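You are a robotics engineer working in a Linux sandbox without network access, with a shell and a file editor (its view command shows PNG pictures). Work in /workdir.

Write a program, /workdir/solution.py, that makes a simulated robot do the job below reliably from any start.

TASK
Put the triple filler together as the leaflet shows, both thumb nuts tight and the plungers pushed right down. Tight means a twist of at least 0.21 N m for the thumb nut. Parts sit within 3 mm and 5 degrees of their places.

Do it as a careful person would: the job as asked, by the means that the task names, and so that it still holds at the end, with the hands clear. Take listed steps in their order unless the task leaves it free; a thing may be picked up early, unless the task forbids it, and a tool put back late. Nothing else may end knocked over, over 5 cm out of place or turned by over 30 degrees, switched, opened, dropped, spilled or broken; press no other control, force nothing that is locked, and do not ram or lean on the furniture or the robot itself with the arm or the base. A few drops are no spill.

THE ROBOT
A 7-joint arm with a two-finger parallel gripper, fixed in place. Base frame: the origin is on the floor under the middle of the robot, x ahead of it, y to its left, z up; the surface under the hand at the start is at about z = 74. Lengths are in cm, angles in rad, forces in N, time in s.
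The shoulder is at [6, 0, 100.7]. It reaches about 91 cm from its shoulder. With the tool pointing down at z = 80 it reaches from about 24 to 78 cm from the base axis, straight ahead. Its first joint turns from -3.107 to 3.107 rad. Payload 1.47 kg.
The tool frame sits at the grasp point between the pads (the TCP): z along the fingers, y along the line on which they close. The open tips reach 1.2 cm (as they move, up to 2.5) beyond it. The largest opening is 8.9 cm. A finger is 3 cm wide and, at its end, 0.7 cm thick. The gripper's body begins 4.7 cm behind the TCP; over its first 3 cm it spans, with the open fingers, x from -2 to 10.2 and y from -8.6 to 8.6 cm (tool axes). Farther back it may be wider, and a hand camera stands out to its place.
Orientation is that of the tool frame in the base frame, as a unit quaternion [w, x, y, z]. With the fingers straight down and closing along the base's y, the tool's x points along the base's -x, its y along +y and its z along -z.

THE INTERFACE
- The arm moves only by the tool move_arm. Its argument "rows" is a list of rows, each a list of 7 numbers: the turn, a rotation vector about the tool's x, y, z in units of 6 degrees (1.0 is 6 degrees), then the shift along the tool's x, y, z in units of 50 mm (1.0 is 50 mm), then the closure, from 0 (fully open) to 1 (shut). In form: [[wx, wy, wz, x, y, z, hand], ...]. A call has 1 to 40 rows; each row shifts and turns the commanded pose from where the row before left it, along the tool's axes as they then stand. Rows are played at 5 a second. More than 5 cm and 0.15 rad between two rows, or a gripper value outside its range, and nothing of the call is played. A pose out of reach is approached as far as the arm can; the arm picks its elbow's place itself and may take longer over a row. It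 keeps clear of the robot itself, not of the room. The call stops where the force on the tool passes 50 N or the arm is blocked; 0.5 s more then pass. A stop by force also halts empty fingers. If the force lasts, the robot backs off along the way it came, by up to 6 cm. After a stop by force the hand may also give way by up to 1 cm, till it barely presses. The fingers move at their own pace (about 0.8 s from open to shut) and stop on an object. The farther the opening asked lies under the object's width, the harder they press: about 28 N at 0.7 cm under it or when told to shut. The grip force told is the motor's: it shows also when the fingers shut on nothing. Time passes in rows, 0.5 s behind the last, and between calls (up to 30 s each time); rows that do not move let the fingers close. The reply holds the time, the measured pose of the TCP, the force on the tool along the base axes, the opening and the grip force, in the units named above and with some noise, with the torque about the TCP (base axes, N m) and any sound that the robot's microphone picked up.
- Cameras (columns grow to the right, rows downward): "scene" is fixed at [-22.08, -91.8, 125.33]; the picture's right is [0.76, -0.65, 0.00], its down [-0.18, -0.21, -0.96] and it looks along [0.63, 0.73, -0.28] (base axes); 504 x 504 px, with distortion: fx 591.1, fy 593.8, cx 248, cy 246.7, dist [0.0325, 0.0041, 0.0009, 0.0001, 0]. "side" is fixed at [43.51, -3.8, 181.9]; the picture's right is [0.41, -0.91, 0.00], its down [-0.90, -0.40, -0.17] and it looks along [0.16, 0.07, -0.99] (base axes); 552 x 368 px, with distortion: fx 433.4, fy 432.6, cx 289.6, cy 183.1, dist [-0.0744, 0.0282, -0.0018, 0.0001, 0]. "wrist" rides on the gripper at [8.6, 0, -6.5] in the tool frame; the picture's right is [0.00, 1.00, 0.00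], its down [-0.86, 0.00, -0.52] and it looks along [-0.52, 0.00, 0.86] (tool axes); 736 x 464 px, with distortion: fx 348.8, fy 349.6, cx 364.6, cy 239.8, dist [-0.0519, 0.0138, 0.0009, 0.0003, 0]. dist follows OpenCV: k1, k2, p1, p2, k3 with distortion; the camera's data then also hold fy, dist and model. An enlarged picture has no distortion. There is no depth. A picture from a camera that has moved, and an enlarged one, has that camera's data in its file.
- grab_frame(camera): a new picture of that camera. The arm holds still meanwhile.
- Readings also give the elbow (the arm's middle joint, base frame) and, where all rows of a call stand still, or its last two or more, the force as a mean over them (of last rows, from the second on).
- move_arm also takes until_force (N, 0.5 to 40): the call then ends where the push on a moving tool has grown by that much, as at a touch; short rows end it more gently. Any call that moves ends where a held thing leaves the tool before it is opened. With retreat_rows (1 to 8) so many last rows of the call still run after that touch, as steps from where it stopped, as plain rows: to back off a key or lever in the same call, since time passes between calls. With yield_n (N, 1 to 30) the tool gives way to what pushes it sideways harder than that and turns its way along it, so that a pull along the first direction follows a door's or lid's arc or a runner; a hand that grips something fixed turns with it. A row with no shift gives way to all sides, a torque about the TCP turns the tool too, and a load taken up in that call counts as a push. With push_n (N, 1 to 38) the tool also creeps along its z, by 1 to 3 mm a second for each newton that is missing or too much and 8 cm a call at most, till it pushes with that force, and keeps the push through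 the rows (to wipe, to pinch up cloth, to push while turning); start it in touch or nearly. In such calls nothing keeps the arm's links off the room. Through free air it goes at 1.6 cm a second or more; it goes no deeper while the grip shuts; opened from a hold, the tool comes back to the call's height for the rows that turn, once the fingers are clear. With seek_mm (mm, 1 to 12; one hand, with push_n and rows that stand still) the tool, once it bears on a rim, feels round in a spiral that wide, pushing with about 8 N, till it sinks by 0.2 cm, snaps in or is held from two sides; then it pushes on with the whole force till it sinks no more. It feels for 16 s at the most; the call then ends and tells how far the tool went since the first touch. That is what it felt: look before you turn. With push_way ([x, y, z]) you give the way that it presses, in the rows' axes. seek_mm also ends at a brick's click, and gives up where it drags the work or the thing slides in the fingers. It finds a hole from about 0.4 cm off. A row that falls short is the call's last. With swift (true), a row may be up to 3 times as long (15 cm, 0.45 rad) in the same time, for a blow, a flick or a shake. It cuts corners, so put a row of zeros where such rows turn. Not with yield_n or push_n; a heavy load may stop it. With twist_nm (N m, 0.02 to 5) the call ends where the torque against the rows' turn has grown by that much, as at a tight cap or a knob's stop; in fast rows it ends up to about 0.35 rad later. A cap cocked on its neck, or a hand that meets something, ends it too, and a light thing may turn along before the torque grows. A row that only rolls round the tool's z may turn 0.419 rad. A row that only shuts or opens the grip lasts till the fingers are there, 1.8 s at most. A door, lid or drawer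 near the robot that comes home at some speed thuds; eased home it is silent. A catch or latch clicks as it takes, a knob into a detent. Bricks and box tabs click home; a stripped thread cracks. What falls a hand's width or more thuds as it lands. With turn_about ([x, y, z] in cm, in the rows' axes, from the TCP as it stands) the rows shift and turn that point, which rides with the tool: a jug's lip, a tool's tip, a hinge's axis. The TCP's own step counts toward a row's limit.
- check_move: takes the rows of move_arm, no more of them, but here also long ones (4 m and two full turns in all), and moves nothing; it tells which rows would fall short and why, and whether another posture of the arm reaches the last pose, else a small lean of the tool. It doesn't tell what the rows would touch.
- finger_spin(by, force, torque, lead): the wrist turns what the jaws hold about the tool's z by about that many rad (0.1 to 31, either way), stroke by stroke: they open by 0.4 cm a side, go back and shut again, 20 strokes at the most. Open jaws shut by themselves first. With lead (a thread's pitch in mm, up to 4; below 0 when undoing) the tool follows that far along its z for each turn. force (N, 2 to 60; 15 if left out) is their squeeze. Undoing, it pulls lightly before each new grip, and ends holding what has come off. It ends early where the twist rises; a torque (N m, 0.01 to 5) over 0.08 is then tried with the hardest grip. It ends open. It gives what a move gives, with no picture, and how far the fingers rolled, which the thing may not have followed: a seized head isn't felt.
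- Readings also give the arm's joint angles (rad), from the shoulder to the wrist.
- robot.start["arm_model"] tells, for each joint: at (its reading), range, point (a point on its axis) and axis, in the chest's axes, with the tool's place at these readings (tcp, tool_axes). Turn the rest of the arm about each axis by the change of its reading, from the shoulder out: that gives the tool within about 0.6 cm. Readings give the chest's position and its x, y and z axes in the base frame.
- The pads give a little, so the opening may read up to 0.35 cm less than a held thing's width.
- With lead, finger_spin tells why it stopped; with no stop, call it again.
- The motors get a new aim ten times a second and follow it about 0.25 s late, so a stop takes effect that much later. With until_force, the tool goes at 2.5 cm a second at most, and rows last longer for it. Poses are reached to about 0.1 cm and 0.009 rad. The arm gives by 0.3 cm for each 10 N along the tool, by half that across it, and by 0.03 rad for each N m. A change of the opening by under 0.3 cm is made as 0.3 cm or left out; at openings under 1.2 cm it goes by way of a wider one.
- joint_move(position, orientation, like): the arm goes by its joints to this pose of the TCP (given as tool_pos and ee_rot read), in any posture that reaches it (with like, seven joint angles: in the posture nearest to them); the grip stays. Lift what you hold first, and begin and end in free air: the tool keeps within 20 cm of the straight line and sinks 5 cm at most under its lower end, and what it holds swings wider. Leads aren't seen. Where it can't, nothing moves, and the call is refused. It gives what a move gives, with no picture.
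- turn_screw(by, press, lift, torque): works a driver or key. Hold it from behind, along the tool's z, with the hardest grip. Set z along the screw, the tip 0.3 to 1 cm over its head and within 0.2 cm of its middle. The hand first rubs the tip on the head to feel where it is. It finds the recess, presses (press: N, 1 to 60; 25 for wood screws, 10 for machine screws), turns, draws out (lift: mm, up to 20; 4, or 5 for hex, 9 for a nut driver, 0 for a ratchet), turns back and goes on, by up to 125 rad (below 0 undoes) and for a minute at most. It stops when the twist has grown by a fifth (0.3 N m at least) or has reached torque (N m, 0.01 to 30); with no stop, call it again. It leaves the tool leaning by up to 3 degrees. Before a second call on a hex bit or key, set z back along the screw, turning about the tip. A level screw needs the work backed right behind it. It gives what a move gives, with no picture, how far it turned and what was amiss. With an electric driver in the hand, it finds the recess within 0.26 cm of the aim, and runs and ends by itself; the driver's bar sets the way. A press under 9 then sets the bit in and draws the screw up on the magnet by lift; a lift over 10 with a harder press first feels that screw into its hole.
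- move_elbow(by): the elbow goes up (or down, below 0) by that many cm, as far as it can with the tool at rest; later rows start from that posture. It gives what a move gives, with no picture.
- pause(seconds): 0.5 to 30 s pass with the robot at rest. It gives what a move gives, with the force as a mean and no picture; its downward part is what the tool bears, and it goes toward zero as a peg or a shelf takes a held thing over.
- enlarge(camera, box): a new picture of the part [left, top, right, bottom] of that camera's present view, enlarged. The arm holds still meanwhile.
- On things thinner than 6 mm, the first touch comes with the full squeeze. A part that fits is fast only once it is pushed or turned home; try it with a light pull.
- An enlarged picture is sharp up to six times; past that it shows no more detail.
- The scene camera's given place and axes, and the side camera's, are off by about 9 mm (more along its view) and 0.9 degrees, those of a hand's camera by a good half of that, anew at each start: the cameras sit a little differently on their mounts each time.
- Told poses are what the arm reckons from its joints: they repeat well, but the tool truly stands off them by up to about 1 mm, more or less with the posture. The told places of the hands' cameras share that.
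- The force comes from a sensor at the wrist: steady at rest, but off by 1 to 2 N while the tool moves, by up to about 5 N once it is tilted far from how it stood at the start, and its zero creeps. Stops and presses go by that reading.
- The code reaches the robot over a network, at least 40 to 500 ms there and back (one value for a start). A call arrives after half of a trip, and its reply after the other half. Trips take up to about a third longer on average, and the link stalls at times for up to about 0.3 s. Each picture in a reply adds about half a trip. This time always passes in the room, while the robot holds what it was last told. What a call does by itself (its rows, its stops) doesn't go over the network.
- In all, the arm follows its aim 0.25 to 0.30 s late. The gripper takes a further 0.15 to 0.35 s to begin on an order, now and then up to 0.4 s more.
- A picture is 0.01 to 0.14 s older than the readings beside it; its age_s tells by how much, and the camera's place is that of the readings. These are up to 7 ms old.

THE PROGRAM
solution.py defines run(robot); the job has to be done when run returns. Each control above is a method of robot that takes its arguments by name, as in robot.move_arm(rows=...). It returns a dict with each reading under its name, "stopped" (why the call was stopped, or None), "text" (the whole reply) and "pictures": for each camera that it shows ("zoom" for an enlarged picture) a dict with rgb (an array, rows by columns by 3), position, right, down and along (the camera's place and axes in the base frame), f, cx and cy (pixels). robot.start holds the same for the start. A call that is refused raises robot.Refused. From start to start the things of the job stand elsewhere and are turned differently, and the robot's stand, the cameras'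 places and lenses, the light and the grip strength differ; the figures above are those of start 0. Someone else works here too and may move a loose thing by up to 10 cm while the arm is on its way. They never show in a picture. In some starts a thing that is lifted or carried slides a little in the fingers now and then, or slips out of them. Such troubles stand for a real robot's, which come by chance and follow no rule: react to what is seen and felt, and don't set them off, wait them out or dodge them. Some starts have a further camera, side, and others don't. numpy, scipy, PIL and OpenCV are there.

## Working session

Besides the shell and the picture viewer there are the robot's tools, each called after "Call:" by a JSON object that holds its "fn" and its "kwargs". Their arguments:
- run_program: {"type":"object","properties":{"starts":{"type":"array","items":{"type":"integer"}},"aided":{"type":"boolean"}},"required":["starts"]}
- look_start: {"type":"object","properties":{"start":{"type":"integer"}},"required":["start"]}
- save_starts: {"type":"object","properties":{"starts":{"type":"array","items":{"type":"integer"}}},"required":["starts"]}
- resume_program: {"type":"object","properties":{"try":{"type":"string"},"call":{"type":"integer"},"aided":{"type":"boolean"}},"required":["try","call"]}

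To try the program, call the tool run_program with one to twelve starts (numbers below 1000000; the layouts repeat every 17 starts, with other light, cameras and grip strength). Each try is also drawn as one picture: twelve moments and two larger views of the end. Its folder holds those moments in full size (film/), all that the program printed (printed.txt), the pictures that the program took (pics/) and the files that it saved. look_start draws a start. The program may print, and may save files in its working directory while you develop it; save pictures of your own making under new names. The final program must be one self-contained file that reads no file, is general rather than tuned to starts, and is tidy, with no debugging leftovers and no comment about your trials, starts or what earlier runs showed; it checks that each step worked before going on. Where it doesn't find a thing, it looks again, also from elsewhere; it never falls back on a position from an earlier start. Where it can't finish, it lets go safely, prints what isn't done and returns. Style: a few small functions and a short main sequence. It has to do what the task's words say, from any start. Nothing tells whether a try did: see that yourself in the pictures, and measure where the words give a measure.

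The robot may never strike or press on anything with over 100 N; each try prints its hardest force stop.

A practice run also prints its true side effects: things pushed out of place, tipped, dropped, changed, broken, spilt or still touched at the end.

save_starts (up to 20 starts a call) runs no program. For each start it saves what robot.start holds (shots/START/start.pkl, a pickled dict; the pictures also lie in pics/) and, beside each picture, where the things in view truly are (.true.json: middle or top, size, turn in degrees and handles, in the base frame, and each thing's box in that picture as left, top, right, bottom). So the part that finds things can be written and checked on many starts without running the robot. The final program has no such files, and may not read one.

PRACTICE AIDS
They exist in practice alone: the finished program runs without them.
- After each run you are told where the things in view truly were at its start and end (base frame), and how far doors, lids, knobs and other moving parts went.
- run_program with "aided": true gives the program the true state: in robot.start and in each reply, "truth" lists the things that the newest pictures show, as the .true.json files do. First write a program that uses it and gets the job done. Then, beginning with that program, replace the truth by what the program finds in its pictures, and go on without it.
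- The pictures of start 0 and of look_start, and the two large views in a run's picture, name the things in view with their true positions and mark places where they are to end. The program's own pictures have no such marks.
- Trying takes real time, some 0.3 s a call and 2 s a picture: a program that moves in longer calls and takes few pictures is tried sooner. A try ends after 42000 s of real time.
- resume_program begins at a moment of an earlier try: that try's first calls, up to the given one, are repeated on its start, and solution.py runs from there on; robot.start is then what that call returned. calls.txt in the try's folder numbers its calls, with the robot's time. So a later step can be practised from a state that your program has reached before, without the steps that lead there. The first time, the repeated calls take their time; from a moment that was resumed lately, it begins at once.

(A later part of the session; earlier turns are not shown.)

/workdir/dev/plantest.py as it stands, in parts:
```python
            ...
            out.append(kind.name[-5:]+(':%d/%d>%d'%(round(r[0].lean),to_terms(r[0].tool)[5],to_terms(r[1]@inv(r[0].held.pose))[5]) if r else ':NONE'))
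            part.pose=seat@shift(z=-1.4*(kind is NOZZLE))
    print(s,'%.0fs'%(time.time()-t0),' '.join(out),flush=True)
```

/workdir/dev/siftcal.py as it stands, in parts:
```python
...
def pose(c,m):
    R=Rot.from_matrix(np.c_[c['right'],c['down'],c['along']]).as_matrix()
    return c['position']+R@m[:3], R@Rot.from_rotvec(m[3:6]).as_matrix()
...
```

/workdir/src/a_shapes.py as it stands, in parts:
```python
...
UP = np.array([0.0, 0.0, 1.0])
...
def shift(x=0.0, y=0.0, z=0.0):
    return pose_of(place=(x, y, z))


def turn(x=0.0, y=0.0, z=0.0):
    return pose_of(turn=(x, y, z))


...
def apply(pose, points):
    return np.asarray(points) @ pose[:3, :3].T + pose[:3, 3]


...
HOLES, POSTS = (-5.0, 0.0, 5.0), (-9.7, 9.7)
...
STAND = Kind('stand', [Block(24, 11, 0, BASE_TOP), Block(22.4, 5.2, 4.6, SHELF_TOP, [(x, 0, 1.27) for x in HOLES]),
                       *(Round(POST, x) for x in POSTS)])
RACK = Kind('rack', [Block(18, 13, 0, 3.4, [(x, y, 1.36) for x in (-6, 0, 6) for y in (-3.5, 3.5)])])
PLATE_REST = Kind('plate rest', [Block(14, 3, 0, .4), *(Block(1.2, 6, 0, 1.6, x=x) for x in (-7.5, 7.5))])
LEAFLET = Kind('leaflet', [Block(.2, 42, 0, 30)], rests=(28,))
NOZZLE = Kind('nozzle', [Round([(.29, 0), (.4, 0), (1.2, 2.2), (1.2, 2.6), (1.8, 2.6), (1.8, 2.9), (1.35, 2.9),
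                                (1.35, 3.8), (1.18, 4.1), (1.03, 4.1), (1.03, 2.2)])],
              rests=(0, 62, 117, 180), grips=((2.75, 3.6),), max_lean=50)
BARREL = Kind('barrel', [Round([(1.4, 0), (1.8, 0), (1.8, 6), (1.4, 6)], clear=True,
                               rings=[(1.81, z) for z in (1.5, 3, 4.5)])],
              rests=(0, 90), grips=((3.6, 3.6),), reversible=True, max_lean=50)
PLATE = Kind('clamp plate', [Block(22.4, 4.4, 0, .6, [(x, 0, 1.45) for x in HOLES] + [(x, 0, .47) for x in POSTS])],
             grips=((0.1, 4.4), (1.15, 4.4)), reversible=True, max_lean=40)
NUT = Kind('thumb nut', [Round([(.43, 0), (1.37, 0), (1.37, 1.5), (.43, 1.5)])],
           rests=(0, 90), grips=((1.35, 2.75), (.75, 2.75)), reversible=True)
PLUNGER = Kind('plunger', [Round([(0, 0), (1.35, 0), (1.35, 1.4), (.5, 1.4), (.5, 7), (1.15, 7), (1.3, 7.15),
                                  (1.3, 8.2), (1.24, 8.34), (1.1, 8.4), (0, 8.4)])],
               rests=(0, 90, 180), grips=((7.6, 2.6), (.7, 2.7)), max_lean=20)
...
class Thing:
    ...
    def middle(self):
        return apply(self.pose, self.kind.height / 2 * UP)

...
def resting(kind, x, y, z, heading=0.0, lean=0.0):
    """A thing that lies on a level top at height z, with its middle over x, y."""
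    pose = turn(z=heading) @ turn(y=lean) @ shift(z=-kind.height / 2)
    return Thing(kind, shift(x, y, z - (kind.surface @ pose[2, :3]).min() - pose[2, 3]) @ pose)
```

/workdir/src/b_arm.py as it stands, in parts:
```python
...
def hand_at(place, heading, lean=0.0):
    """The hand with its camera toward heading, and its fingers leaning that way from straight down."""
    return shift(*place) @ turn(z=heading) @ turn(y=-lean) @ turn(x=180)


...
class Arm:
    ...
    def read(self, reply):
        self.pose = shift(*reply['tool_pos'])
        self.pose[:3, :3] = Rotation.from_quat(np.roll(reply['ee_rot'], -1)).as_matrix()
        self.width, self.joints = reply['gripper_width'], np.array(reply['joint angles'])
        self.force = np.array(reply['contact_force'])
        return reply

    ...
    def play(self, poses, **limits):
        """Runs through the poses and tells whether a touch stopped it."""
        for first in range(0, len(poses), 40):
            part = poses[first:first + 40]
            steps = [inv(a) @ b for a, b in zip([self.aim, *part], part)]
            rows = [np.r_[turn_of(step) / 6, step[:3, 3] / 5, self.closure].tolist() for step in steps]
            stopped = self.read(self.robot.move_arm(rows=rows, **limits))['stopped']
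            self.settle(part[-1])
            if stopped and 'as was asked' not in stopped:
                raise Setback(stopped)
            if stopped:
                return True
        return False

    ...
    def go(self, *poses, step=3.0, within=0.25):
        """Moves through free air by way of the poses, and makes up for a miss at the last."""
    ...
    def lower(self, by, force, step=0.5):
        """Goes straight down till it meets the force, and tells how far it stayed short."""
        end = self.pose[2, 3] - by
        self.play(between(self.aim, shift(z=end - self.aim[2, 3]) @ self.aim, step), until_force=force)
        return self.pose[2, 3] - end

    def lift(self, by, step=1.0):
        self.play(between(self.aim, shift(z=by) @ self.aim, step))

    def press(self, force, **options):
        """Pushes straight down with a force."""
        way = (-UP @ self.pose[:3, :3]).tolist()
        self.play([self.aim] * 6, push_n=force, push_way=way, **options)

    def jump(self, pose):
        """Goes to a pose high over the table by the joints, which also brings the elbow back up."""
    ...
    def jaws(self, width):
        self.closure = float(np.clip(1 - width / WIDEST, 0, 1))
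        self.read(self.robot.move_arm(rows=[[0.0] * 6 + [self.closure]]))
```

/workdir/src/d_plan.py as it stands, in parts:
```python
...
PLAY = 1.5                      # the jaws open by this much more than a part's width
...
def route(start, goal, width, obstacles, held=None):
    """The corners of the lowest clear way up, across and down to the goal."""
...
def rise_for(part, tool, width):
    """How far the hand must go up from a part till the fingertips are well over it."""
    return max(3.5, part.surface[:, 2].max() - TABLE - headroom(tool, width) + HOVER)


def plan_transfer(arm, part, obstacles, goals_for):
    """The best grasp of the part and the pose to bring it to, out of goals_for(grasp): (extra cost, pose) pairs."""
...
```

View /workdir/pics/z.png

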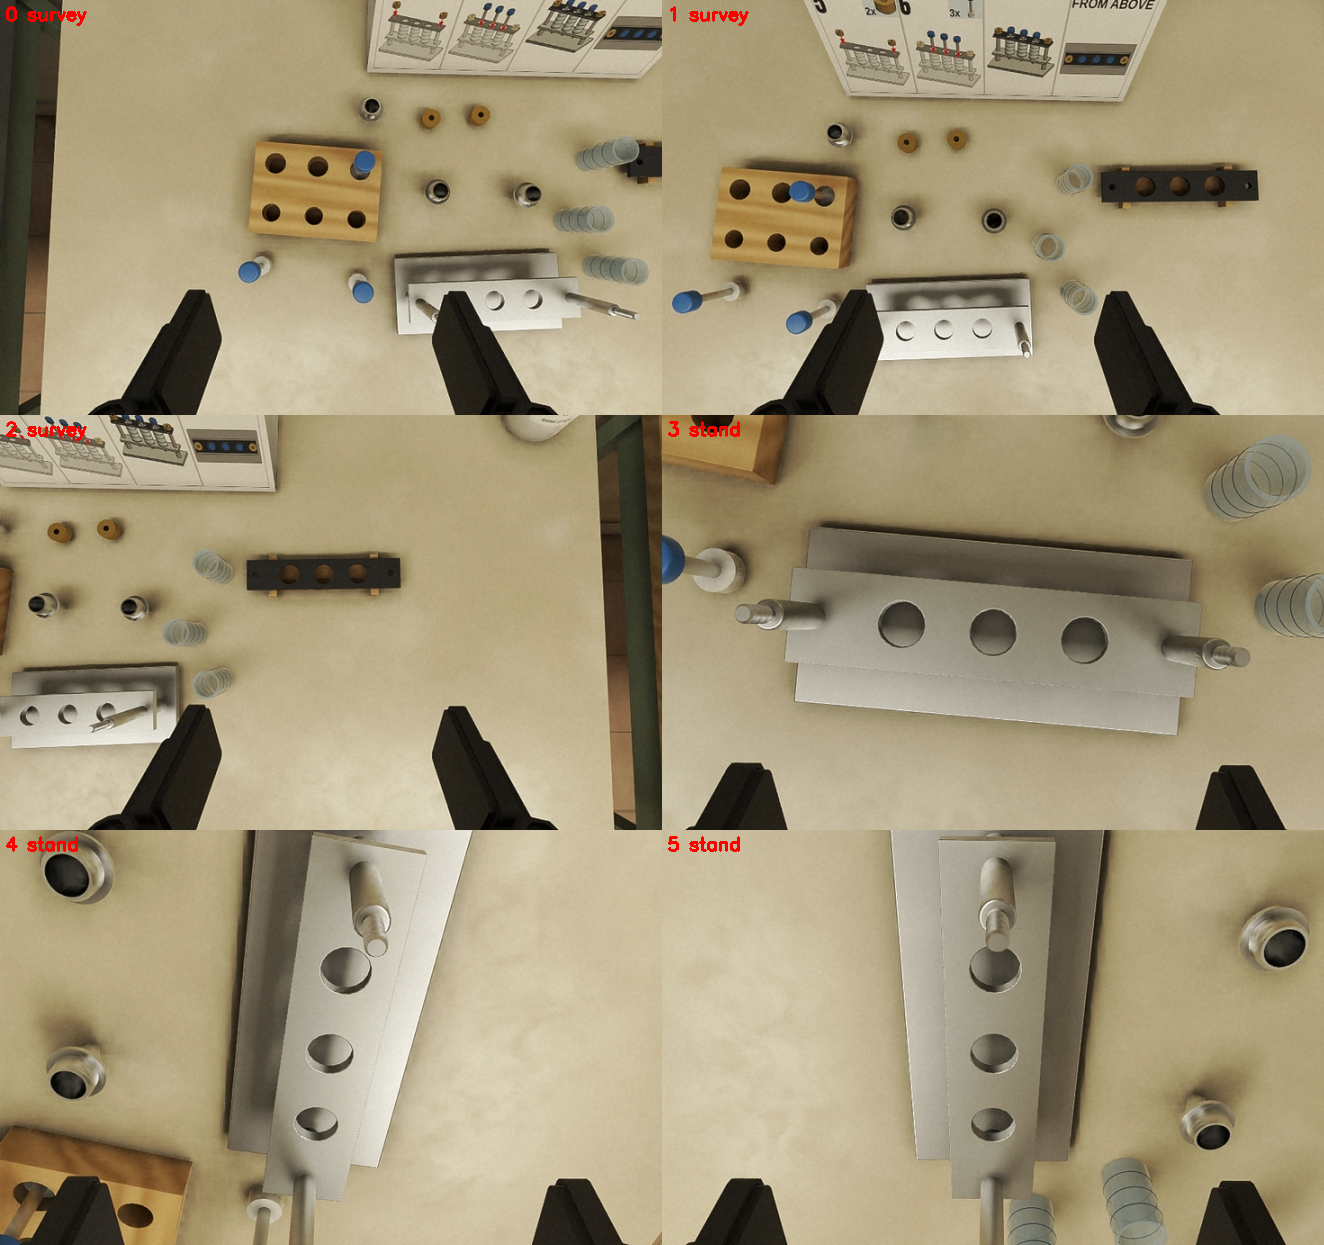

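```bash
cd /workdir && cat > dev/harness.py <<'EOF'


# ---- development harness
import pickle as _pickle, time as _time, traceback as _tb
NAMES={'filler stand':STAND,'filler nozzle':NOZZLE,'filler barrel':BARREL,'filler plunger':PLUNGER,'clamp plate':PLATE,'thumb nut':NUT,'filler rack':RACK,'plate rest':PLATE_REST,'leaflet':LEAFLET}
def from_truth(t):
    k=NAMES[t['name']]; x,y,_=t['centre']
    if k is LEAFLET: return Thing(k,shift(x,y,74)@turn(z=t['yaw']+90)@shift(-9.55)@turn(y=28))
    return resting(k,x,y,t['foot_top_z'][0],t['yaw'],t['tilt'])
_LOG=[]; _PICS=[]
def note(*a):
    _LOG.append('# '+' '.join(str(np.round(x,2)) if isinstance(x,(float,np.ndarray)) else str(x) for x in a))
class Spy:
    STD=('time','tool_pos','ee_rot','contact_force','ft_torque','gripper_width','grasp_force','joint angles','elbow','chest position','chest axes',"joints allow a turn about the tool's z of")
    def __init__(s,r): s._r=r; s.start=r.start; s.Refused=r.Refused; s.n=0; s.last=r.start
    def __getattr__(s,name):
        def call(**k):
            brief={a:(len(b) if a=='rows' else np.round(b,2).tolist() if not isinstance(b,str) else b) for a,b in k.items() if a not in ('like','orientation','push_way','position')}
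            try: r=getattr(s._r,name)(**k)
            except Exception as e:
                _LOG.append(f'{s.n} {name} {brief} REFUSED {e}'); raise
            s.n+=1
            line=f'{s.n} {name} {brief}'
            if 'tool_pos' in r and name not in ('grab_frame',):
                s.last=r
                line+=f" t{r['time']} p{r['tool_pos']} F{r['contact_force']} T{r['ft_torque']} w{r['gripper_width']} g{r['grasp_force']} "+' | '.join(l for l in r['text'].split('\n') if l.split(':')[0] not in s.STD)
            for c,p in r.get('pictures',{}).items():
                if c=='zoom':
                    p=dict(p); p.update(n=s.n,truth=r.get('truth'),read={q:s.last[q] for q in ('tool_pos','ee_rot','gripper_width','joint angles','contact_force')},tag=str(s.n))
                    p['tool']=(np.array(s.last['tool_pos']),Rotation.from_quat(np.roll(s.last['ee_rot'],-1)).as_matrix()); p['width']=s.last['gripper_width']
                    line+=f' pic{len(_PICS)}'; _PICS.append(p)
            _LOG.append(line)
            return r
        return call
_run=run
def run(robot):
    t0=_time.process_time()
    try: _run(Spy(robot))
    except Exception: print(_tb.format_exc()[-900:])
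    finally:
        open('log.txt','w').write('\n'.join(_LOG)+'\n'); _pickle.dump(_PICS,open('log.pkl','wb'))
        print('cpu %.0f s, %d pics, %d lines'%(_time.process_time()-t0,len(_PICS),len(_LOG)))
EOF
cat > dev/aided1.py <<'EOF'

CAM=np.array([8.6,0,-6.5]); LOOK=np.array([-.5165,0,.8563])
def wz(arm,p,half):
    d=apply(inv(arm.pose),p)-CAM; z=d@LOOK
    u=364.6+349*d[1]/z; v=239.8+349*(d@[-.8563,0,-.5165])/z; h=half*349/z
    box=[max(0,u-h),max(0,v-h),min(736,u+h),min(464,v+h)]
    return arm.robot.enlarge(camera='wrist',box=list(map(float,box)))
def truth_near(arm,kind,p,half=6):
    r=wz(arm,p,half)
    T=sorted([t for t in r['truth'] if NAMES.get(t['name']) is kind],key=lambda t:norm(np.array(t['centre'])-p))
    if T: t=T[0]; note('TRUE',t['name'],t['centre'],t['yaw'],t['tilt'],t['foot_top_z'],'want',p); return t
def run(robot):
    arm=Arm(robot); T={}
    for t in robot.start['truth']:
        if t['name'] in NAMES: T[(t['name'],tuple(t['centre']))]=from_truth(t)
    T=list(T.values()); stand=[t for t in T if t.kind is STAND][0]
    arm.jump(hand_at((50,0,106),0,20))
    for kind,xs,z,top in ((NOZZLE,HOLES,2.8+1.0,5.4),(BARREL,HOLES,5.7,6.9),(PLATE,(0,),11.7,14.1),(NUT,POSTS,12.3,14.1),(PLUNGER,HOLES,6.9,12.3)):
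        for x,part in zip(xs,sorted([t for t in T if t.kind is kind],key=lambda t:-norm(t.middle[:2]))):
            note('=====',kind.name,x)
            obst=np.vstack([t.surface for t in T if t is not part]); seat=stand.pose@shift(x,0,z)
            g,goal=plan_transfer(arm,part,obst,lambda g:[(0,seat@turn(z=a)) for a in range(0,360,15 if kind.is_round else 180)] if g.lean<=kind.max_lean+1 else [])
            note('lean',g.lean)
            w=g.width+PLAY; arm.jaws(w)
            rise=rise_for(part,g.tool,w)
            arm.go(*route(arm.aim,shift(z=rise)@g.tool,w,np.vstack([obst,part.surface])),within=.08)
            truth_near(arm,kind,part.middle)
            note('short',arm.lower(rise,8))
            arm.jaws(0)
            arm.lift(3)
            truth_near(arm,kind,part.middle+3*UP)
            tool=goal@inv(g.held.pose); up=top-z+1.0
            arm.go(*route(arm.aim,shift(z=up)@tool,g.width,obst,g.held),within=.06)
            truth_near(arm,kind,Thing(kind,goal).middle+up*UP,12 if kind is PLATE else 6)
            short=arm.lower(up,5); note('short',short)
            truth_near(arm,kind,Thing(kind,goal).middle,12 if kind is PLATE else 6)
            if kind is NUT:
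                for i in range(8):
                    r=arm.read(robot.finger_spin(by=31,force=15,torque=.35,lead=1.25)); arm.aim=arm.pose
                    truth_near(arm,kind,Thing(kind,goal).middle)
                    if r['stopped'] or 'tight' in r['text'] or 'twist' in r['text']: break
            elif kind is not NOZZLE:
                if short>.25:
                    arm.press(12,seek_mm=3)
                    truth_near(arm,kind,Thing(kind,goal).middle,12 if kind is PLATE else 6)
            arm.jaws(w)
            arm.lift(5); arm.aim=arm.pose
            truth_near(arm,kind,Thing(kind,goal).middle,12 if kind is PLATE else 6)
            part.pose=seat@shift(z=-1.0*(kind is NOZZLE))
EOF
cat src/a_shapes.py src/b_arm.py src/d_plan.py dev/aided1.py dev/harness.py > solution.py; python3 -c "import solution"
```

```text
(no output)
```

Call:
{"fn": "run_program", "kwargs": {"starts": [1], "aided": true}}

```text
start 1: the program ran to its end; ended at 3 s after 1 calls; force stops 0; side effects: none; picture: runs/007_start1/film.png
truly, at the start (base frame, cm): filler stand middle [54.3, 5.8, 81.1], turned -103.0 degrees; filler nozzle middle [79.4, 43.7, 76.0], turned -98.0 degrees; filler barrel middle [76.3, -2.6, 77.0], turned 65.0 degrees; filler plunger middle [51.4, 39.0, 78.2], turned -135.0 degrees; filler nozzle middle [78.6, 34.7, 76.0], turned -128.0 degrees; filler barrel middle [57.3, -28.7, 77.0], turned -31.0 degrees; filler plunger middle [50.6, 27.2, 78.2], turned -12.0 degrees; filler nozzle middle [65.3, 48.6, 76.0], turned 128.0 degrees; filler barrel middle [55.5, -21.0, 77.0], turned 170.0 degrees; filler plunger middle [70.0, 26.0, 78.8], turned -90.0 degrees; clamp plate middle [71.1, -19.3, 75.9], turned -92.0 degrees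; thumb nut middle [66.6, -3.6, 74.7], turned -99.0 degrees; thumb nut middle [66.0, 8.0, 74.7], turned 116.0 degrees
truly, at the end (base frame, cm): filler stand middle [54.3, 5.8, 81.1], turned -103.0 degrees; filler nozzle middle [79.4, 43.7, 76.0], turned -98.0 degrees; filler barrel middle [76.3, -2.6, 77.0], turned 65.0 degrees; filler plunger middle [51.4, 39.0, 78.2], turned -135.0 degrees; filler nozzle middle [78.6, 34.7, 76.0], turned -128.0 degrees; filler barrel middle [57.3, -28.7, 77.0], turned -31.0 degrees; filler plunger middle [50.6, 27.2, 78.2], turned -12.0 degrees; filler nozzle middle [65.3, 48.6, 76.0], turned 128.0 degrees; filler barrel middle [55.5, -21.0, 77.0], turned 170.0 degrees; filler plunger middle [70.0, 26.0, 78.8], turned -90.0 degrees; clamp plate middle [71.1, -19.3, 75.9], turned -92.0 degrees; thumb nut middle [66.6, -3.6, 74.7], turned -99.0 degrees; thumb nut middle [66.0, 8.0, 74.7], turned 116.0 degrees; plate rest middle [71.1, -19.3, 74.8], turned -92.0 degrees
Traceback (most recent call last):
  File "solution.py", line 645, in run
    try: _run(Spy(robot))
         ~~~~^^^^^^^^^^^^
  File "solution.py", line 580, in run
    g,goal=plan_transfer(arm,part,obst,lambda g:[(0,seat@turn(z=a)) for a in range(0,360,15 if kind.is_round else 180)] if g.lean<=kind.max_lean+1 else [])
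    ^^^^^^
TypeError: cannot unpack non-iterable NoneType object

cpu 0 s, 0 pics, 2 lines
```

```bash
cd /workdir && python3 - <<'EOF'
s=open('dev/aided1.py').read()
s=s.replace("2.8+1.0","2.8+1.4").replace("-1.0*(kind","-1.4*(kind")
s=s.replace("""    for t in robot.start['truth']:
""","""    arm.jump(hand_at((50,0,112),0,30))
    for t in robot.start['truth']+robot.enlarge(camera='wrist',box=[0,0,736,464])['truth']:
""").replace("    arm.jump(hand_at((50,0,106),0,20))\n","")
open('dev/aided1.py','w').write(s)
EOF
cat src/a_shapes.py src/b_arm.py src/d_plan.py dev/aided1.py dev/harness.py > solution.py
```

```text
(no output)
```

Call:
{"fn": "run_program", "kwargs": {"starts": [1], "aided": true}}

```text
start 1: the program ran to its end; ended at 562 s after 221 calls; force stops 0; side effects: none; picture: runs/008_start1/film.png
truly, at the start (base frame, cm): filler stand middle [54.3, 5.8, 81.1], turned -103.0 degrees; filler nozzle middle [79.4, 43.7, 76.0], turned -98.0 degrees; filler barrel middle [76.3, -2.6, 77.0], turned 65.0 degrees; filler plunger middle [51.4, 39.0, 78.2], turned -135.0 degrees; filler nozzle middle [78.6, 34.7, 76.0], turned -128.0 degrees; filler barrel middle [57.3, -28.7, 77.0], turned -31.0 degrees; filler plunger middle [50.6, 27.2, 78.2], turned -12.0 degrees; filler nozzle middle [65.3, 48.6, 76.0], turned 128.0 degrees; filler barrel middle [55.5, -21.0, 77.0], turned 170.0 degrees; filler plunger middle [70.0, 26.0, 78.8], turned -90.0 degrees; clamp plate middle [71.1, -19.3, 75.9], turned -92.0 degrees; thumb nut middle [66.6, -3.6, 74.7], turned -99.0 degrees; thumb nut middle [66.0, 8.0, 74.7], turned 116.0 degrees
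truly, at the end (base frame, cm): filler stand middle [54.3, 5.8, 81.1], turned -103.0 degrees; filler nozzle middle [55.4, 10.6, 79.0], turned -74.0 degrees; filler barrel middle [55.4, 10.6, 82.9], turned 114.0 degrees; filler plunger middle [54.2, 5.9, 83.7], turned -124.0 degrees; filler nozzle middle [84.2, 36.2, 76.0], turned -48.0 degrees; filler barrel middle [54.3, 5.8, 82.6], turned 75.0 degrees; filler plunger middle [53.3, 1.0, 85.3], turned 4.0 degrees; filler nozzle middle [53.2, 0.9, 79.0], turned 15.0 degrees; filler barrel middle [53.2, 0.9, 82.9], turned -106.0 degrees; filler plunger middle [55.4, 10.6, 85.3], turned -65.0 degrees; clamp plate middle [54.3, 5.9, 86.3], turned 77.0 degrees; thumb nut middle [56.5, 15.4, 87.1], turned -63.0 degrees; thumb nut middle [52.1, -3.8, 87.6], turned -169.0 degrees; plate rest middle [71.1, -19.3, 74.8], turned -92.0 degrees; filler rack middle [66.5, 32.0, 75.7], turned -90.0 degrees; leaflet middle [91.1, 9.0, 87.3], turned -92.0 degrees
cpu 9 s, 65 pics, 333 lines
```

```bash
cd /workdir && grep -v enlarge runs/008_start1/log.txt | sed -e "s/'//g" -e 's/ T\[[^]]*\]//' -e 's/move_arm //' -e 's/, /,/g' | cut -c1-230 | head -150
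```

```text
1 joint_move {} t3.0 p[49.98,-0.05,112.01] F[0.4,-0.3,-0.3] w8.88 g0.0 
# ===== nozzle -5.0
# lean 40.0
3 {rows: 1} t4.9 p[49.98,0.0,112.0] F[0.3,-0.5,-0.3] w5.08 g0.0 mean force: [0.18,-0.48,-0.16]
4 {rows: 28} t11.4 p[79.11,43.56,82.25] F[0.0,-1.2,-0.2] w5.08 g0.1 
5 {rows: 1} t12.2 p[79.12,43.56,82.3] F[0.2,-0.5,0.1] w5.08 g0.0 
6 {rows: 1} t13.1 p[79.04,43.5,82.45] F[0.3,-0.4,-0.2] w5.08 g0.0 
7 {rows: 1} t14.0 p[79.03,43.51,82.35] F[0.1,-0.5,-0.1] w5.08 g0.1 
# TRUE filler nozzle [79.4,43.7,76.0] -98.0 0 [74.0,78.1] want [79.4  43.7  76.05]
9 {rows: 9,until_force: 8} t16.6 p[79.1,43.58,78.29] F[0.1,-0.5,-0.1] w5.08 g0.0 
# short -0.0
10 {rows: 1} t18.1 p[79.07,43.59,78.23] F[0.1,-0.4,0.0] w3.56 g21.9 mean force: [0.1,-0.41,-0.02]
11 {rows: 4} t19.5 p[79.09,43.55,81.27] F[0.2,-0.6,-0.2] w3.56 g21.7 
# TRUE filler nozzle [79.3,43.7,79.1] -98.0 1 [77.0,81.1] want [79.4  43.7  79.05]
13 {rows: 23} t25.3 p[55.18,10.4,84.6] F[0.0,0.1,-0.1] w3.56 g22.1 
14 {rows: 1} t26.1 p[55.21,10.4,84.73] F[0.0,-0.2,0.0] w3.56 g21.7 
# TRUE filler nozzle [55.4,10.6,82.5] -81.0 1 [80.5,84.6] want [55.42 10.67 82.45]
16 {rows: 5,until_force: 5} t28.0 p[55.21,10.35,82.47] F[0.1,0.1,-0.2] w3.56 g22.3 
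# short -0.06
# TRUE filler nozzle [55.4,10.6,80.3] -82.0 1 [78.2,82.4] want [55.42 10.67 80.25]
18 {rows: 1} t29.4 p[55.2,10.36,82.49] F[0.1,0.0,0.1] w5.12 g0.1 mean force: [0.02,0.09,-0.02]
19 {rows: 6} t31.4 p[55.18,10.32,87.45] F[-0.2,-0.4,-0.1] w5.12 g0.0 
# TRUE filler nozzle [55.4,10.7,79.0] -75.0 0 [77.0,81.1] want [55.42 10.67 80.25]
# ===== nozzle 0.0
# lean 30.0
21 {rows: 1} t33.3 p[55.18,10.33,87.45] F[0.0,-0.4,0.1] w5.12 g0.1 mean force: [-0.09,-0.35,0.07]
22 {rows: 20} t38.1 p[78.38,34.78,82.37] F[0.2,-0.2,-0.5] w5.12 g0.0 
23 {rows: 1} t39.0 p[78.41,34.82,82.41] F[-0.2,-0.7,0.0] w5.12 g0.1 
24 {rows: 1} t39.8 p[78.49,34.65,82.45] F[0.1,-0.6,-0.1] w5.12 g0.0 
25 {rows: 1} t40.7 p[78.48,34.65,82.34] F[0.2,-0.5,0.0] w5.12 g0.0 
# TRUE filler nozzle [84.2,36.2,76.0] -48.0 117 [72.8,79.2] want [78.6  34.7  76.05]
27 {rows: 9,until_force: 8} t43.3 p[78.54,34.73,78.38] F[0.0,-0.6,-0.1] w5.12 g0.0 
# short 0.05
28 {rows: 1} t45.0 p[78.53,34.73,78.36] F[0.1,-0.6,0.0] w0.0 g17.3 mean force: [0.03,-0.62,0.06]
29 {rows: 4} t46.4 p[78.5,34.73,81.33] F[0.1,-0.7,-0.1] w0.0 g18.0 
# TRUE filler nozzle [84.2,36.2,76.0] -48.0 117 [72.8,79.2] want [78.6  34.7  79.05]
31 {rows: 20} t51.5 p[54.28,5.76,84.57] F[-0.1,-0.3,-0.1] w0.0 g17.8 
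32 {rows: 1} t52.4 p[54.26,5.73,84.69] F[-0.1,-0.8,0.2] w0.0 g17.6 
33 {rows: 1} t53.3 p[54.22,5.8,84.68] F[0.0,-0.7,0.0] w0.0 g17.0 
34 {rows: 1} t54.2 p[54.23,5.79,84.69] F[0.2,-0.8,0.0] w0.0 g16.9 
# TRUE filler nozzle [55.4,10.7,79.0] -75.0 0 [77.0,81.1] want [54.3   5.8  82.45]
36 {rows: 5,until_force: 5} t56.0 p[54.2,5.79,82.46] F[0.3,-0.8,-0.1] w0.0 g18.1 
# short -0.03
# TRUE filler nozzle [55.4,10.7,79.0] -75.0 0 [77.0,81.1] want [54.3   5.8  80.25]
38 {rows: 1} t57.9 p[54.23,5.72,82.44] F[0.0,-0.7,-0.1] w5.12 g0.0 mean force: [0.0,-0.78,0.18]
39 {rows: 6} t59.7 p[54.17,5.87,87.43] F[0.1,-0.6,-0.1] w5.12 g0.1 
# TRUE filler nozzle [55.5,10.7,79.0] -75.0 0 [77.0,81.1] want [54.3   5.8  80.25]
# ===== nozzle 5.0
# lean 20.0
41 {rows: 1} t61.8 p[54.2,5.83,87.44] F[0.1,-0.8,0.0] w5.12 g0.0 mean force: [0.15,-0.77,-0.06]
42 {rows: 22} t67.1 p[65.42,48.61,82.41] F[-0.4,0.1,-0.3] w5.12 g0.0 
43 {rows: 1} t67.9 p[65.44,48.64,82.36] F[-0.2,-0.2,0.4] w5.12 g0.0 
44 {rows: 1} t68.8 p[65.39,48.74,82.26] F[-0.2,-0.5,0.0] w5.12 g0.0 
# TRUE filler nozzle [65.3,48.6,76.0] 128.0 0 [74.0,78.1] want [65.3  48.6  76.05]
46 {rows: 8,until_force: 8} t71.2 p[65.44,48.71,78.42] F[-0.2,-0.2,0.6] w5.12 g0.1 
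# short 0.09
47 {rows: 1} t72.7 p[65.42,48.7,78.38] F[-0.2,-0.3,0.2] w3.56 g22.1 mean force: [-0.32,-0.31,0.29]
48 {rows: 4} t74.2 p[65.5,48.69,81.39] F[-0.1,-0.2,-0.4] w3.56 g21.9 
# TRUE filler nozzle [65.4,48.6,79.0] 128.0 0 [77.0,81.1] want [65.3  48.6  79.05]
50 {rows: 30} t81.1 p[53.26,0.78,84.54] F[0.1,-0.4,-0.1] w3.56 g21.8 
51 {rows: 1} t82.0 p[53.26,0.75,84.65] F[0.2,-0.4,0.0] w3.56 g21.6 
52 {rows: 1} t82.9 p[53.2,0.74,84.7] F[0.1,-0.4,0.0] w3.56 g21.7 
# TRUE filler nozzle [53.2,0.9,82.4] 16.0 0 [80.3,84.5] want [53.18  0.93 82.45]
54 {rows: 5,until_force: 5} t84.7 p[53.2,0.76,82.45] F[0.3,-0.3,-0.1] w3.56 g22.3 
# short -0.05
# TRUE filler nozzle [53.2,0.9,80.1] 16.0 0 [78.1,82.2] want [53.18  0.93 80.25]
56 {rows: 1} t86.3 p[53.19,0.77,82.48] F[0.2,-0.3,0.3] w5.16 g0.0 mean force: [0.24,-0.27,0.05]
57 {rows: 6} t88.2 p[53.19,0.74,87.48] F[0.0,-0.3,0.2] w5.16 g0.1 
# TRUE filler nozzle [53.2,0.9,79.0] 15.0 0 [77.0,81.1] want [53.18  0.93 80.25]
# ===== barrel -5.0
# lean 0.0
59 {rows: 1} t89.6 p[53.21,0.73,87.44] F[0.0,-0.1,0.0] w5.12 g0.0 mean force: [0.04,-0.13,-0.01]
60 {rows: 19} t94.3 p[76.25,-2.55,83.59] F[0.2,0.3,0.3] w5.12 g0.1 
61 {rows: 1} t95.2 p[76.33,-2.61,83.81] F[0.1,0.2,0.5] w5.16 g0.0 
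# TRUE filler barrel [76.3,-2.6,77.0] 65.0 0 [74.0,80.0] want [76.3 -2.6 77. ]
63 {rows: 10,until_force: 8} t98.0 p[76.31,-2.62,79.0] F[-0.1,0.2,0.3] w5.12 g0.1 
# short -0.09
64 {rows: 1} t99.9 p[76.31,-2.62,79.0] F[-0.1,0.1,0.4] w3.6 g22.0 mean force: [-0.11,0.1,0.36]
65 {rows: 4} t101.3 p[76.3,-2.64,82.0] F[0.2,0.2,0.0] w3.6 g22.3 
# TRUE filler barrel [76.3,-2.7,80.1] 65.0 0 [77.1,83.1] want [76.3 -2.6 80. ]
67 {rows: 13} t104.9 p[55.39,10.68,86.91] F[-0.2,0.1,-0.6] w3.6 g21.7 
# TRUE filler barrel [55.4,10.6,85.0] 114.0 0 [82.0,88.0] want [55.42 10.67 84.9 ]
69 {rows: 5,until_force: 5} t106.8 p[55.44,10.68,84.87] F[-0.7,0.2,1.9] w3.6 g21.9 
# short 0.16
# TRUE filler barrel [55.4,10.6,82.9] 114.0 0 [79.9,85.9] want [55.42 10.67 82.7 ]
71 {rows: 1} t108.3 p[55.44,10.7,84.77] F[-0.3,0.3,0.5] w5.08 g0.0 mean force: [-0.41,0.25,1.36]
72 {rows: 6} t110.1 p[55.41,10.65,89.8] F[0.1,0.3,0.2] w5.08 g0.0 
# TRUE filler barrel [55.4,10.6,82.9] 114.0 0 [79.9,85.9] want [55.42 10.67 82.7 ]
# ===== barrel 0.0
# lean 0.0
74 {rows: 1} t111.8 p[55.42,10.65,89.78] F[0.0,0.3,0.4] w5.08 g0.1 mean force: [0.13,0.31,0.39]
75 {rows: 18} t116.2 p[57.36,-28.7,83.8] F[0.0,0.2,0.6] w5.08 g0.0 
76 {rows: 1} t117.0 p[57.37,-28.72,83.7] F[-0.2,0.3,0.3] w5.08 g0.0 
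77 {rows: 1} t117.9 p[57.37,-28.73,83.7] F[-0.1,0.2,0.2] w5.08 g0.0 
78 {rows: 1} t118.8 p[57.36,-28.71,83.8] F[0.0,0.4,0.3] w5.08 g0.1 
# TRUE filler barrel [57.3,-28.7,77.0] -31.0 0 [74.0,80.0] want [ 57.3 -28.7  77. ]
80 {rows: 10,until_force: 8} t121.7 p[57.33,-28.67,79.08] F[-0.1,0.3,0.4] w5.08 g0.0 
# short 0.0
81 {rows: 1} t123.5 p[57.32,-28.67,79.08] F[0.0,0.1,0.3] w3.56 g21.7 mean force: [-0.15,0.19,0.44]
82 {rows: 4} t124.9 p[57.29,-28.7,82.09] F[0.1,0.2,0.0] w3.56 g21.9 
# TRUE filler barrel [57.3,-28.7,80.0] -31.0 0 [77.0,83.0] want [ 57.3 -28.7  80. ]
84 {rows: 24} t130.7 p[54.19,5.82,86.9] F[-0.2,0.5,-0.3] w3.56 g22.1 
85 {rows: 1} t131.5 p[54.18,5.81,86.89] F[-0.5,0.3,-0.1] w3.56 g22.3 
86 {rows: 1} t132.4 p[54.31,5.75,86.87] F[-0.1,0.4,-0.3] w3.56 g22.3 
87 {rows: 1} t133.3 p[54.29,5.75,86.87] F[-0.2,0.4,-0.2] w3.56 g22.2 
# TRUE filler barrel [54.3,5.8,84.8] 75.0 0 [81.8,87.8] want [54.3  5.8 84.9]
89 {rows: 5,until_force: 5} t135.1 p[54.33,5.8,84.71] F[-0.3,0.3,0.0] w3.56 g21.8 
# short 0.04
# TRUE filler barrel [54.3,5.8,82.6] 75.0 0 [79.6,85.6] want [54.3  5.8 82.7]
91 {rows: 1} t136.6 p[54.33,5.8,84.71] F[-0.3,0.3,0.3] w5.08 g0.2 mean force: [-0.22,0.23,0.09]
92 {rows: 6} t138.5 p[54.27,5.85,89.69] F[-0.1,0.2,0.5] w5.08 g0.0 
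# TRUE filler barrel [54.3,5.8,82.6] 75.0 0 [79.6,85.6] want [54.3  5.8 82.7]
# ===== barrel 5.0
# lean 0.0
94 {rows: 1} t140.1 p[54.27,5.85,89.67] F[-0.1,0.2,0.3] w5.08 g0.1 mean force: [-0.1,0.19,0.24]
95 {rows: 19} t144.6 p[55.44,-21.06,83.67] F[-0.2,0.6,0.5] w5.08 g0.0 
96 {rows: 1} t145.5 p[55.45,-21.06,83.67] F[-0.2,0.2,0.4] w5.08 g0.1 
97 {rows: 1} t146.4 p[55.56,-21.01,83.7] F[-0.4,0.2,0.4] w5.08 g0.0 
# TRUE filler barrel [55.5,-21.0,77.0] 170.0 0 [74.0,80.0] want [ 55.5 -21.   77. ]
99 {rows: 10,until_force: 8} t149.2 p[55.53,-21.05,78.99] F[-0.3,0.3,0.3] w5.04 g0.1 
# short 0.01
100 {rows: 1} t151.2 p[55.52,-21.05,78.99] F[-0.3,0.4,0.4] w3.52 g22.0 mean force: [-0.26,0.3,0.36]
101 {rows: 4} t152.7 p[55.5,-20.99,82.04] F[-0.3,0.4,-0.1] w3.52 g21.5 
# TRUE filler barrel [55.5,-21.0,80.0] 170.0 0 [77.0,83.0] want [ 55.5 -21.   80. ]
103 {rows: 21} t157.8 p[53.26,0.92,86.91] F[0.3,0.6,0.0] w3.52 g21.7 
104 {rows: 1} t158.6 p[53.19,0.9,86.89] F[-0.2,0.3,0.0] w3.52 g22.0 
# TRUE filler barrel [53.2,0.9,84.9] -105.0 0 [81.9,87.9] want [53.18  0.93 84.9 ]
106 {rows: 5,until_force: 5} t160.5 p[53.26,0.96,84.87] F[-0.3,0.3,2.9] w3.52 g22.2 
# short 0.18
# TRUE filler barrel [53.2,0.9,82.9] -105.0 0 [79.9,85.9] want [53.18  0.93 82.7 ]
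108 {rows: 1} t162.2 p[53.15,0.89,84.68] F[-0.2,0.5,0.4] w5.08 g0.0 mean force: [-0.16,0.47,1.46]
109 {rows: 6} t164.0 p[53.14,0.93,89.68] F[-0.3,0.4,0.1] w5.08 g0.0 
# TRUE filler barrel [53.2,0.9,82.9] -106.0 0 [79.9,85.9] want [53.18  0.93 82.7 ]
# ===== clamp plate 0
# lean 0.0
111 {rows: 1} t165.9 p[53.15,0.93,89.68] F[-0.3,0.5,0.1] w5.88 g0.0 mean force: [-0.22,0.45,0.1]
112 {rows: 27} t172.0 p[71.24,-19.28,80.63] F[-0.3,0.6,0.6] w5.88 g0.1 
113 {rows: 1} t172.9 p[71.2,-19.29,80.62] F[-0.4,0.5,0.2] w5.84 g0.1 
114 {rows: 1} t173.7 p[71.13,-19.33,80.52] F[-0.3,0.6,0.1] w5.84 g0.1 
# TRUE clamp plate [71.1,-19.3,75.9] -92.0 0 [75.6,76.2] want [ 71.1 -19.3  75.9]
116 {rows: 8,until_force: 8} t176.2 p[71.12,-19.32,77.02] F[-0.2,0.3,0.6] w5.88 g0.1 
# short 0.0
117 {rows: 1} t178.2 p[71.1,-19.31,76.99] F[-0.2,0.4,0.5] w4.4 g21.6 mean force: [-0.19,0.35,0.42]
118 {rows: 4} t179.7 p[71.11,-19.29,80.05] F[-0.3,0.2,-0.4] w4.4 g21.7 
# TRUE clamp plate [71.1,-19.3,78.9] -92.0 0 [78.6,79.2] want [ 71.1 -19.3  78.9]
120 {rows: 31} t186.8 p[54.31,5.86,90.42] F[-0.4,0.4,-0.3] w4.36 g22.1 
121 {rows: 1} t187.6 p[54.3,5.84,90.43] F[-0.3,0.1,-0.3] w4.36 g22.1 
122 {rows: 1} t188.5 p[54.22,5.79,90.52] F[-0.1,0.1,-0.1] w4.36 g21.5 
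123 {rows: 1} t189.4 p[54.23,5.8,90.52] F[-0.2,0.2,-0.3] w4.36 g22.2 
# TRUE clamp plate [54.2,5.7,89.4] 77.0 0 [89.1,89.8] want [54.3  5.8 89.4]
```

```bash
cd /workdir && cat > dev/show.sh <<'EOF'
#!/bin/bash
# show.sh run from to
grep -v '^[0-9]* enlarge' $1/log.txt | sed -e "s/'//g" -e 's/move_arm //' -e 's/, /,/g' -e 's/mean force: \[[^]]*\]//' | sed -n "$2,$3p" | cut -c1-${4:-330}
EOF
chmod +x dev/show.sh; dev/show.sh runs/008_start1 151 300 400 | grep -v '{rows: 1} '
```

```text
125 {rows: 7,until_force: 5} t191.6 p[54.35,5.85,87.27] F[-0.7,0.5,3.0] T[-0.02,-0.02,0.02] w4.36 g22.0 
# short 0.15
# TRUE clamp plate [54.3,5.8,86.2] 77.0 0 [85.9,86.5] want [54.3  5.8 86. ]
128 {rows: 6} t195.1 p[54.27,5.82,92.07] F[-0.6,0.3,0.3] T[-0.04,-0.08,0.01] w5.92 g0.1 
# TRUE clamp plate [54.3,5.8,86.2] 77.0 0 [85.9,86.5] want [54.3  5.8 86. ]
# ===== thumb nut -9.7
# lean 0.0
131 {rows: 17} t201.0 p[66.57,-3.57,80.32] F[-0.5,0.2,0.7] T[-0.03,-0.07,0.02] w4.2 g0.1 
# TRUE thumb nut [66.6,-3.6,74.7] -99.0 0 [74.0,75.5] want [66.6  -3.6  74.75]
133 {rows: 8,until_force: 8} t203.5 p[66.56,-3.59,76.72] F[-0.2,0.1,0.5] T[-0.02,-0.06,0.01] w4.2 g0.2 
# short -0.1
135 {rows: 4} t207.0 p[66.56,-3.55,79.75] F[-0.8,0.0,-0.4] T[-0.01,-0.1,0.01] w2.76 g21.7 
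# TRUE thumb nut [66.6,-3.6,77.8] -99.0 0 [77.1,78.6] want [66.6  -3.6  77.75]
137 {rows: 14} t210.7 p[56.45,15.25,91.95] F[-0.1,0.3,-0.2] T[-0.03,-0.03,0.02] w2.76 g21.8 
# TRUE thumb nut [56.5,15.2,89.9] -78.0 0 [89.2,90.7] want [56.48 15.25 89.85]
139 {rows: 6,until_force: 5} t212.8 p[56.44,15.32,89.95] F[-1.6,2.4,0.8] T[0.02,-0.02,0.01] w2.76 g21.4 stopped in row 6: the force on the tool changed by as much as was asked; the commanded pose now lies on the rows line,as far along as the tool got
# short 0.8
# TRUE thumb nut [56.5,15.4,88.0] -79.0 0 [87.2,88.7] want [56.48 15.25 87.05]
141 finger_spin {by: 31,force: 15,torque: 0.35,lead: 1.25} t276.5 p[56.49,15.36,89.68] F[0.0,0.2,0.3] T[-0.03,-0.01,0.02] w4.2 g0.0  | fingers rolled: 18.5 | strokes: 7
# TRUE thumb nut [56.5,15.4,87.6] -59.0 0 [86.9,88.4] want [56.48 15.25 87.05]
143 finger_spin {by: 31,force: 15,torque: 0.35,lead: 1.25} t339.0 p[56.45,15.3,89.45] F[0.0,0.2,0.5] T[-0.05,0.01,0.03] w4.2 g0.1  | fingers rolled: 15.708 | strokes: 6
# TRUE thumb nut [56.5,15.3,87.3] 119.0 0 [86.5,88.0] want [56.48 15.25 87.05]
145 finger_spin {by: 31,force: 15,torque: 0.35,lead: 1.25} t387.6 p[56.49,15.37,89.31] F[0.1,0.0,0.3] T[-0.01,0.01,0.02] w4.24 g0.0  | fingers rolled: 9.18 | strokes: 5 | stopped: the twist at the wrist rose to the torque asked for
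# TRUE thumb nut [56.5,15.4,87.1] -67.0 0 [86.4,87.9] want [56.48 15.25 87.05]
148 {rows: 6} t390.5 p[56.46,15.39,94.3] F[-0.1,0.3,0.2] T[-0.04,0.0,0.02] w4.24 g0.1 
# TRUE thumb nut [56.5,15.4,87.1] -67.0 0 [86.4,87.9] want [56.48 15.25 87.05]
# ===== thumb nut 9.7
# lean 0.0
151 {rows: 27} t398.0 p[66.0,7.96,80.39] F[0.0,0.5,0.4] T[-0.08,-0.01,0.03] w4.24 g0.1 
# TRUE thumb nut [66.0,8.0,74.7] 116.0 0 [74.0,75.5] want [66.    8.   74.75]
153 {rows: 7,until_force: 8} t400.3 p[66.02,7.96,76.93] F[0.2,0.1,0.4] T[-0.01,0.02,0.02] w4.24 g0.2 
# short 0.04
155 {rows: 4} t403.8 p[65.99,7.99,79.92] F[0.2,0.1,-0.3] T[-0.02,0.04,0.02] w2.72 g22.2 
# TRUE thumb nut [65.9,7.9,77.8] 115.0 1 [77.0,78.5] want [66.    8.   77.75]
157 {rows: 13} t407.3 p[52.13,-3.68,91.95] F[0.0,0.3,-0.1] T[-0.03,-0.01,0.02] w2.72 g22.0 
# TRUE thumb nut [52.0,-3.7,89.7] 125.0 0 [89.0,90.5] want [52.12 -3.65 89.85]
159 {rows: 6,until_force: 5} t409.2 p[52.18,-3.74,90.14] F[0.4,-0.2,1.0] T[-0.05,0.03,0.04] w2.68 g21.9 stopped in row 6: the force on the tool changed by as much as was asked; the commanded pose now lies on the rows line,as far along as the tool got
# short 0.99
# TRUE thumb nut [52.1,-3.8,88.0] 120.0 0 [87.2,88.7] want [52.12 -3.65 87.05]
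161 finger_spin {by: 31,force: 15,torque: 0.35,lead: 1.25} t481.2 p[52.11,-3.71,89.81] F[-0.1,0.2,0.5] T[-0.03,0.0,0.02] w4.08 g0.1  | fingers rolled: 16.127 | strokes: 8 | stopped: it turns too hard,or the strokes slip,at about 0.26 N m
# TRUE thumb nut [52.1,-3.8,87.6] -169.0 0 [86.9,88.4] want [52.12 -3.65 87.05]
164 {rows: 6} t484.1 p[52.1,-3.74,94.8] F[-0.2,0.2,0.3] T[-0.04,-0.02,0.01] w4.08 g0.1 
# TRUE thumb nut [52.1,-3.8,87.6] -169.0 0 [86.9,88.4] want [52.12 -3.65 87.05]
# ===== plunger -5.0
# lean 0.0
167 {rows: 17} t489.8 p[69.98,26.0,87.34] F[-0.1,0.4,0.1] T[-0.07,-0.01,0.03] w4.08 g0.1 
# TRUE filler plunger [70.0,26.0,78.8] -90.0 0 [74.6,83.0] want [70.  26.  78.8]
172 {rows: 7,until_force: 8} t494.7 p[69.96,25.98,83.7] F[0.0,0.2,0.6] T[-0.03,0.02,0.01] w4.08 g0.1 
# short 0.0
174 {rows: 4} t497.6 p[70.03,26.02,86.74] F[-0.1,0.1,-0.1] T[-0.02,-0.01,0.01] w2.6 g21.8 
# TRUE filler plunger [70.1,26.0,81.8] -90.0 0 [77.6,86.0] want [70.  26.  81.8]
176 {rows: 14} t501.3 p[55.42,10.67,96.37] F[0.2,0.2,0.4] T[-0.02,0.03,0.02] w2.6 g22.4 
# TRUE filler plunger [55.4,10.6,91.4] -65.0 0 [87.2,95.6] want [55.42 10.67 91.5 ]
178 {rows: 13,until_force: 5} t505.1 p[55.43,10.64,90.18] F[-0.3,0.0,1.5] T[0.0,0.0,0.01] w2.6 g21.7 stopped in row 13: the force on the tool changed by as much as was asked; the commanded pose now lies on the rows line,as far along as the tool got
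# short 0.21
# TRUE filler plunger [55.4,10.6,85.3] -65.0 0 [81.1,89.5] want [55.42 10.67 85.1 ]
181 {rows: 6} t508.4 p[55.38,10.7,95.21] F[0.1,0.3,0.4] T[-0.05,0.02,0.01] w4.04 g0.0 
# TRUE filler plunger [55.4,10.6,85.3] -65.0 0 [81.1,89.5] want [55.42 10.67 85.1 ]
# ===== plunger 0.0
# lean 0.0
184 {rows: 14} t513.5 p[51.42,39.02,86.73] F[-0.1,0.5,0.8] T[-0.06,0.0,0.01] w4.04 g0.0 
# TRUE filler plunger [51.4,39.0,78.2] -135.0 0 [74.0,82.4] want [51.4 39.  78.2]
188 {rows: 7,until_force: 8} t517.5 p[51.37,39.02,83.06] F[0.1,0.2,0.5] T[-0.03,0.02,0.02] w4.04 g0.1 
# short -0.07
190 {rows: 4} t520.5 p[51.4,39.01,86.08] F[-0.2,0.2,-0.2] T[-0.03,-0.03,0.01] w2.6 g21.3 
# TRUE filler plunger [51.4,39.0,81.2] -135.0 1 [77.0,85.4] want [51.4 39.  81.2]
192 {rows: 19} t525.2 p[54.43,5.79,96.31] F[0.1,0.0,0.0] T[-0.01,0.01,0.02] w2.6 g22.6 
# TRUE filler plunger [54.3,5.8,91.4] -128.0 1 [87.2,95.7] want [54.3  5.8 91.5]
197 {rows: 13,until_force: 5} t531.3 p[54.3,5.8,89.82] F[0.1,0.2,-0.2] T[-0.04,0.02,0.02] w2.56 g21.7 
# short -0.09
# TRUE filler plunger [54.3,5.7,84.9] -128.0 1 [80.7,89.2] want [54.3  5.8 85.1]
200 {rows: 6} t534.6 p[54.32,5.81,94.86] F[0.2,0.1,0.6] T[-0.01,0.03,0.0] w4.16 g0.0 
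# TRUE filler plunger [54.2,5.9,83.7] -124.0 3 [79.4,88.0] want [54.3  5.8 85.1]
# ===== plunger 5.0
# lean 0.0
203 {rows: 14} t539.8 p[50.69,27.27,86.61] F[0.2,0.2,0.8] T[-0.05,0.05,0.03] w4.16 g0.0 
# TRUE filler plunger [50.6,27.2,78.2] -12.0 0 [74.0,82.4] want [50.6 27.2 78.2]
208 {rows: 7,until_force: 8} t544.6 p[50.61,27.16,83.03] F[-0.2,0.2,0.2] T[-0.04,-0.02,0.02] w4.16 g0.1 
# short -0.1
210 {rows: 4} t547.5 p[50.59,27.2,86.06] F[-0.1,0.3,-0.1] T[-0.05,0.01,0.01] w2.6 g21.6 
# TRUE filler plunger [50.7,27.2,81.3] -12.0 0 [77.0,85.5] want [50.6 27.2 81.2]
212 {rows: 18} t552.0 p[53.27,0.94,96.4] F[-0.2,0.4,-0.2] T[-0.05,-0.03,0.01] w2.6 g22.3 
# TRUE filler plunger [53.2,0.9,91.6] 4.0 0 [87.3,95.8] want [53.18  0.93 91.5 ]
217 {rows: 13,until_force: 5} t558.0 p[53.21,0.96,90.12] F[-0.6,0.3,2.6] T[-0.03,0.09,0.02] w2.6 g21.6 
# short 0.16
# TRUE filler plunger [53.2,1.0,85.3] 4.0 0 [81.1,89.5] want [53.18  0.93 85.1 ]
220 {rows: 6} t561.4 p[53.21,0.98,95.05] F[0.0,0.1,0.3] T[-0.02,0.01,0.01] w4.16 g0.0 
# TRUE filler plunger [53.3,1.0,85.3] 4.0 0 [81.1,89.5] want [53.18  0.93 85.1 ]
```

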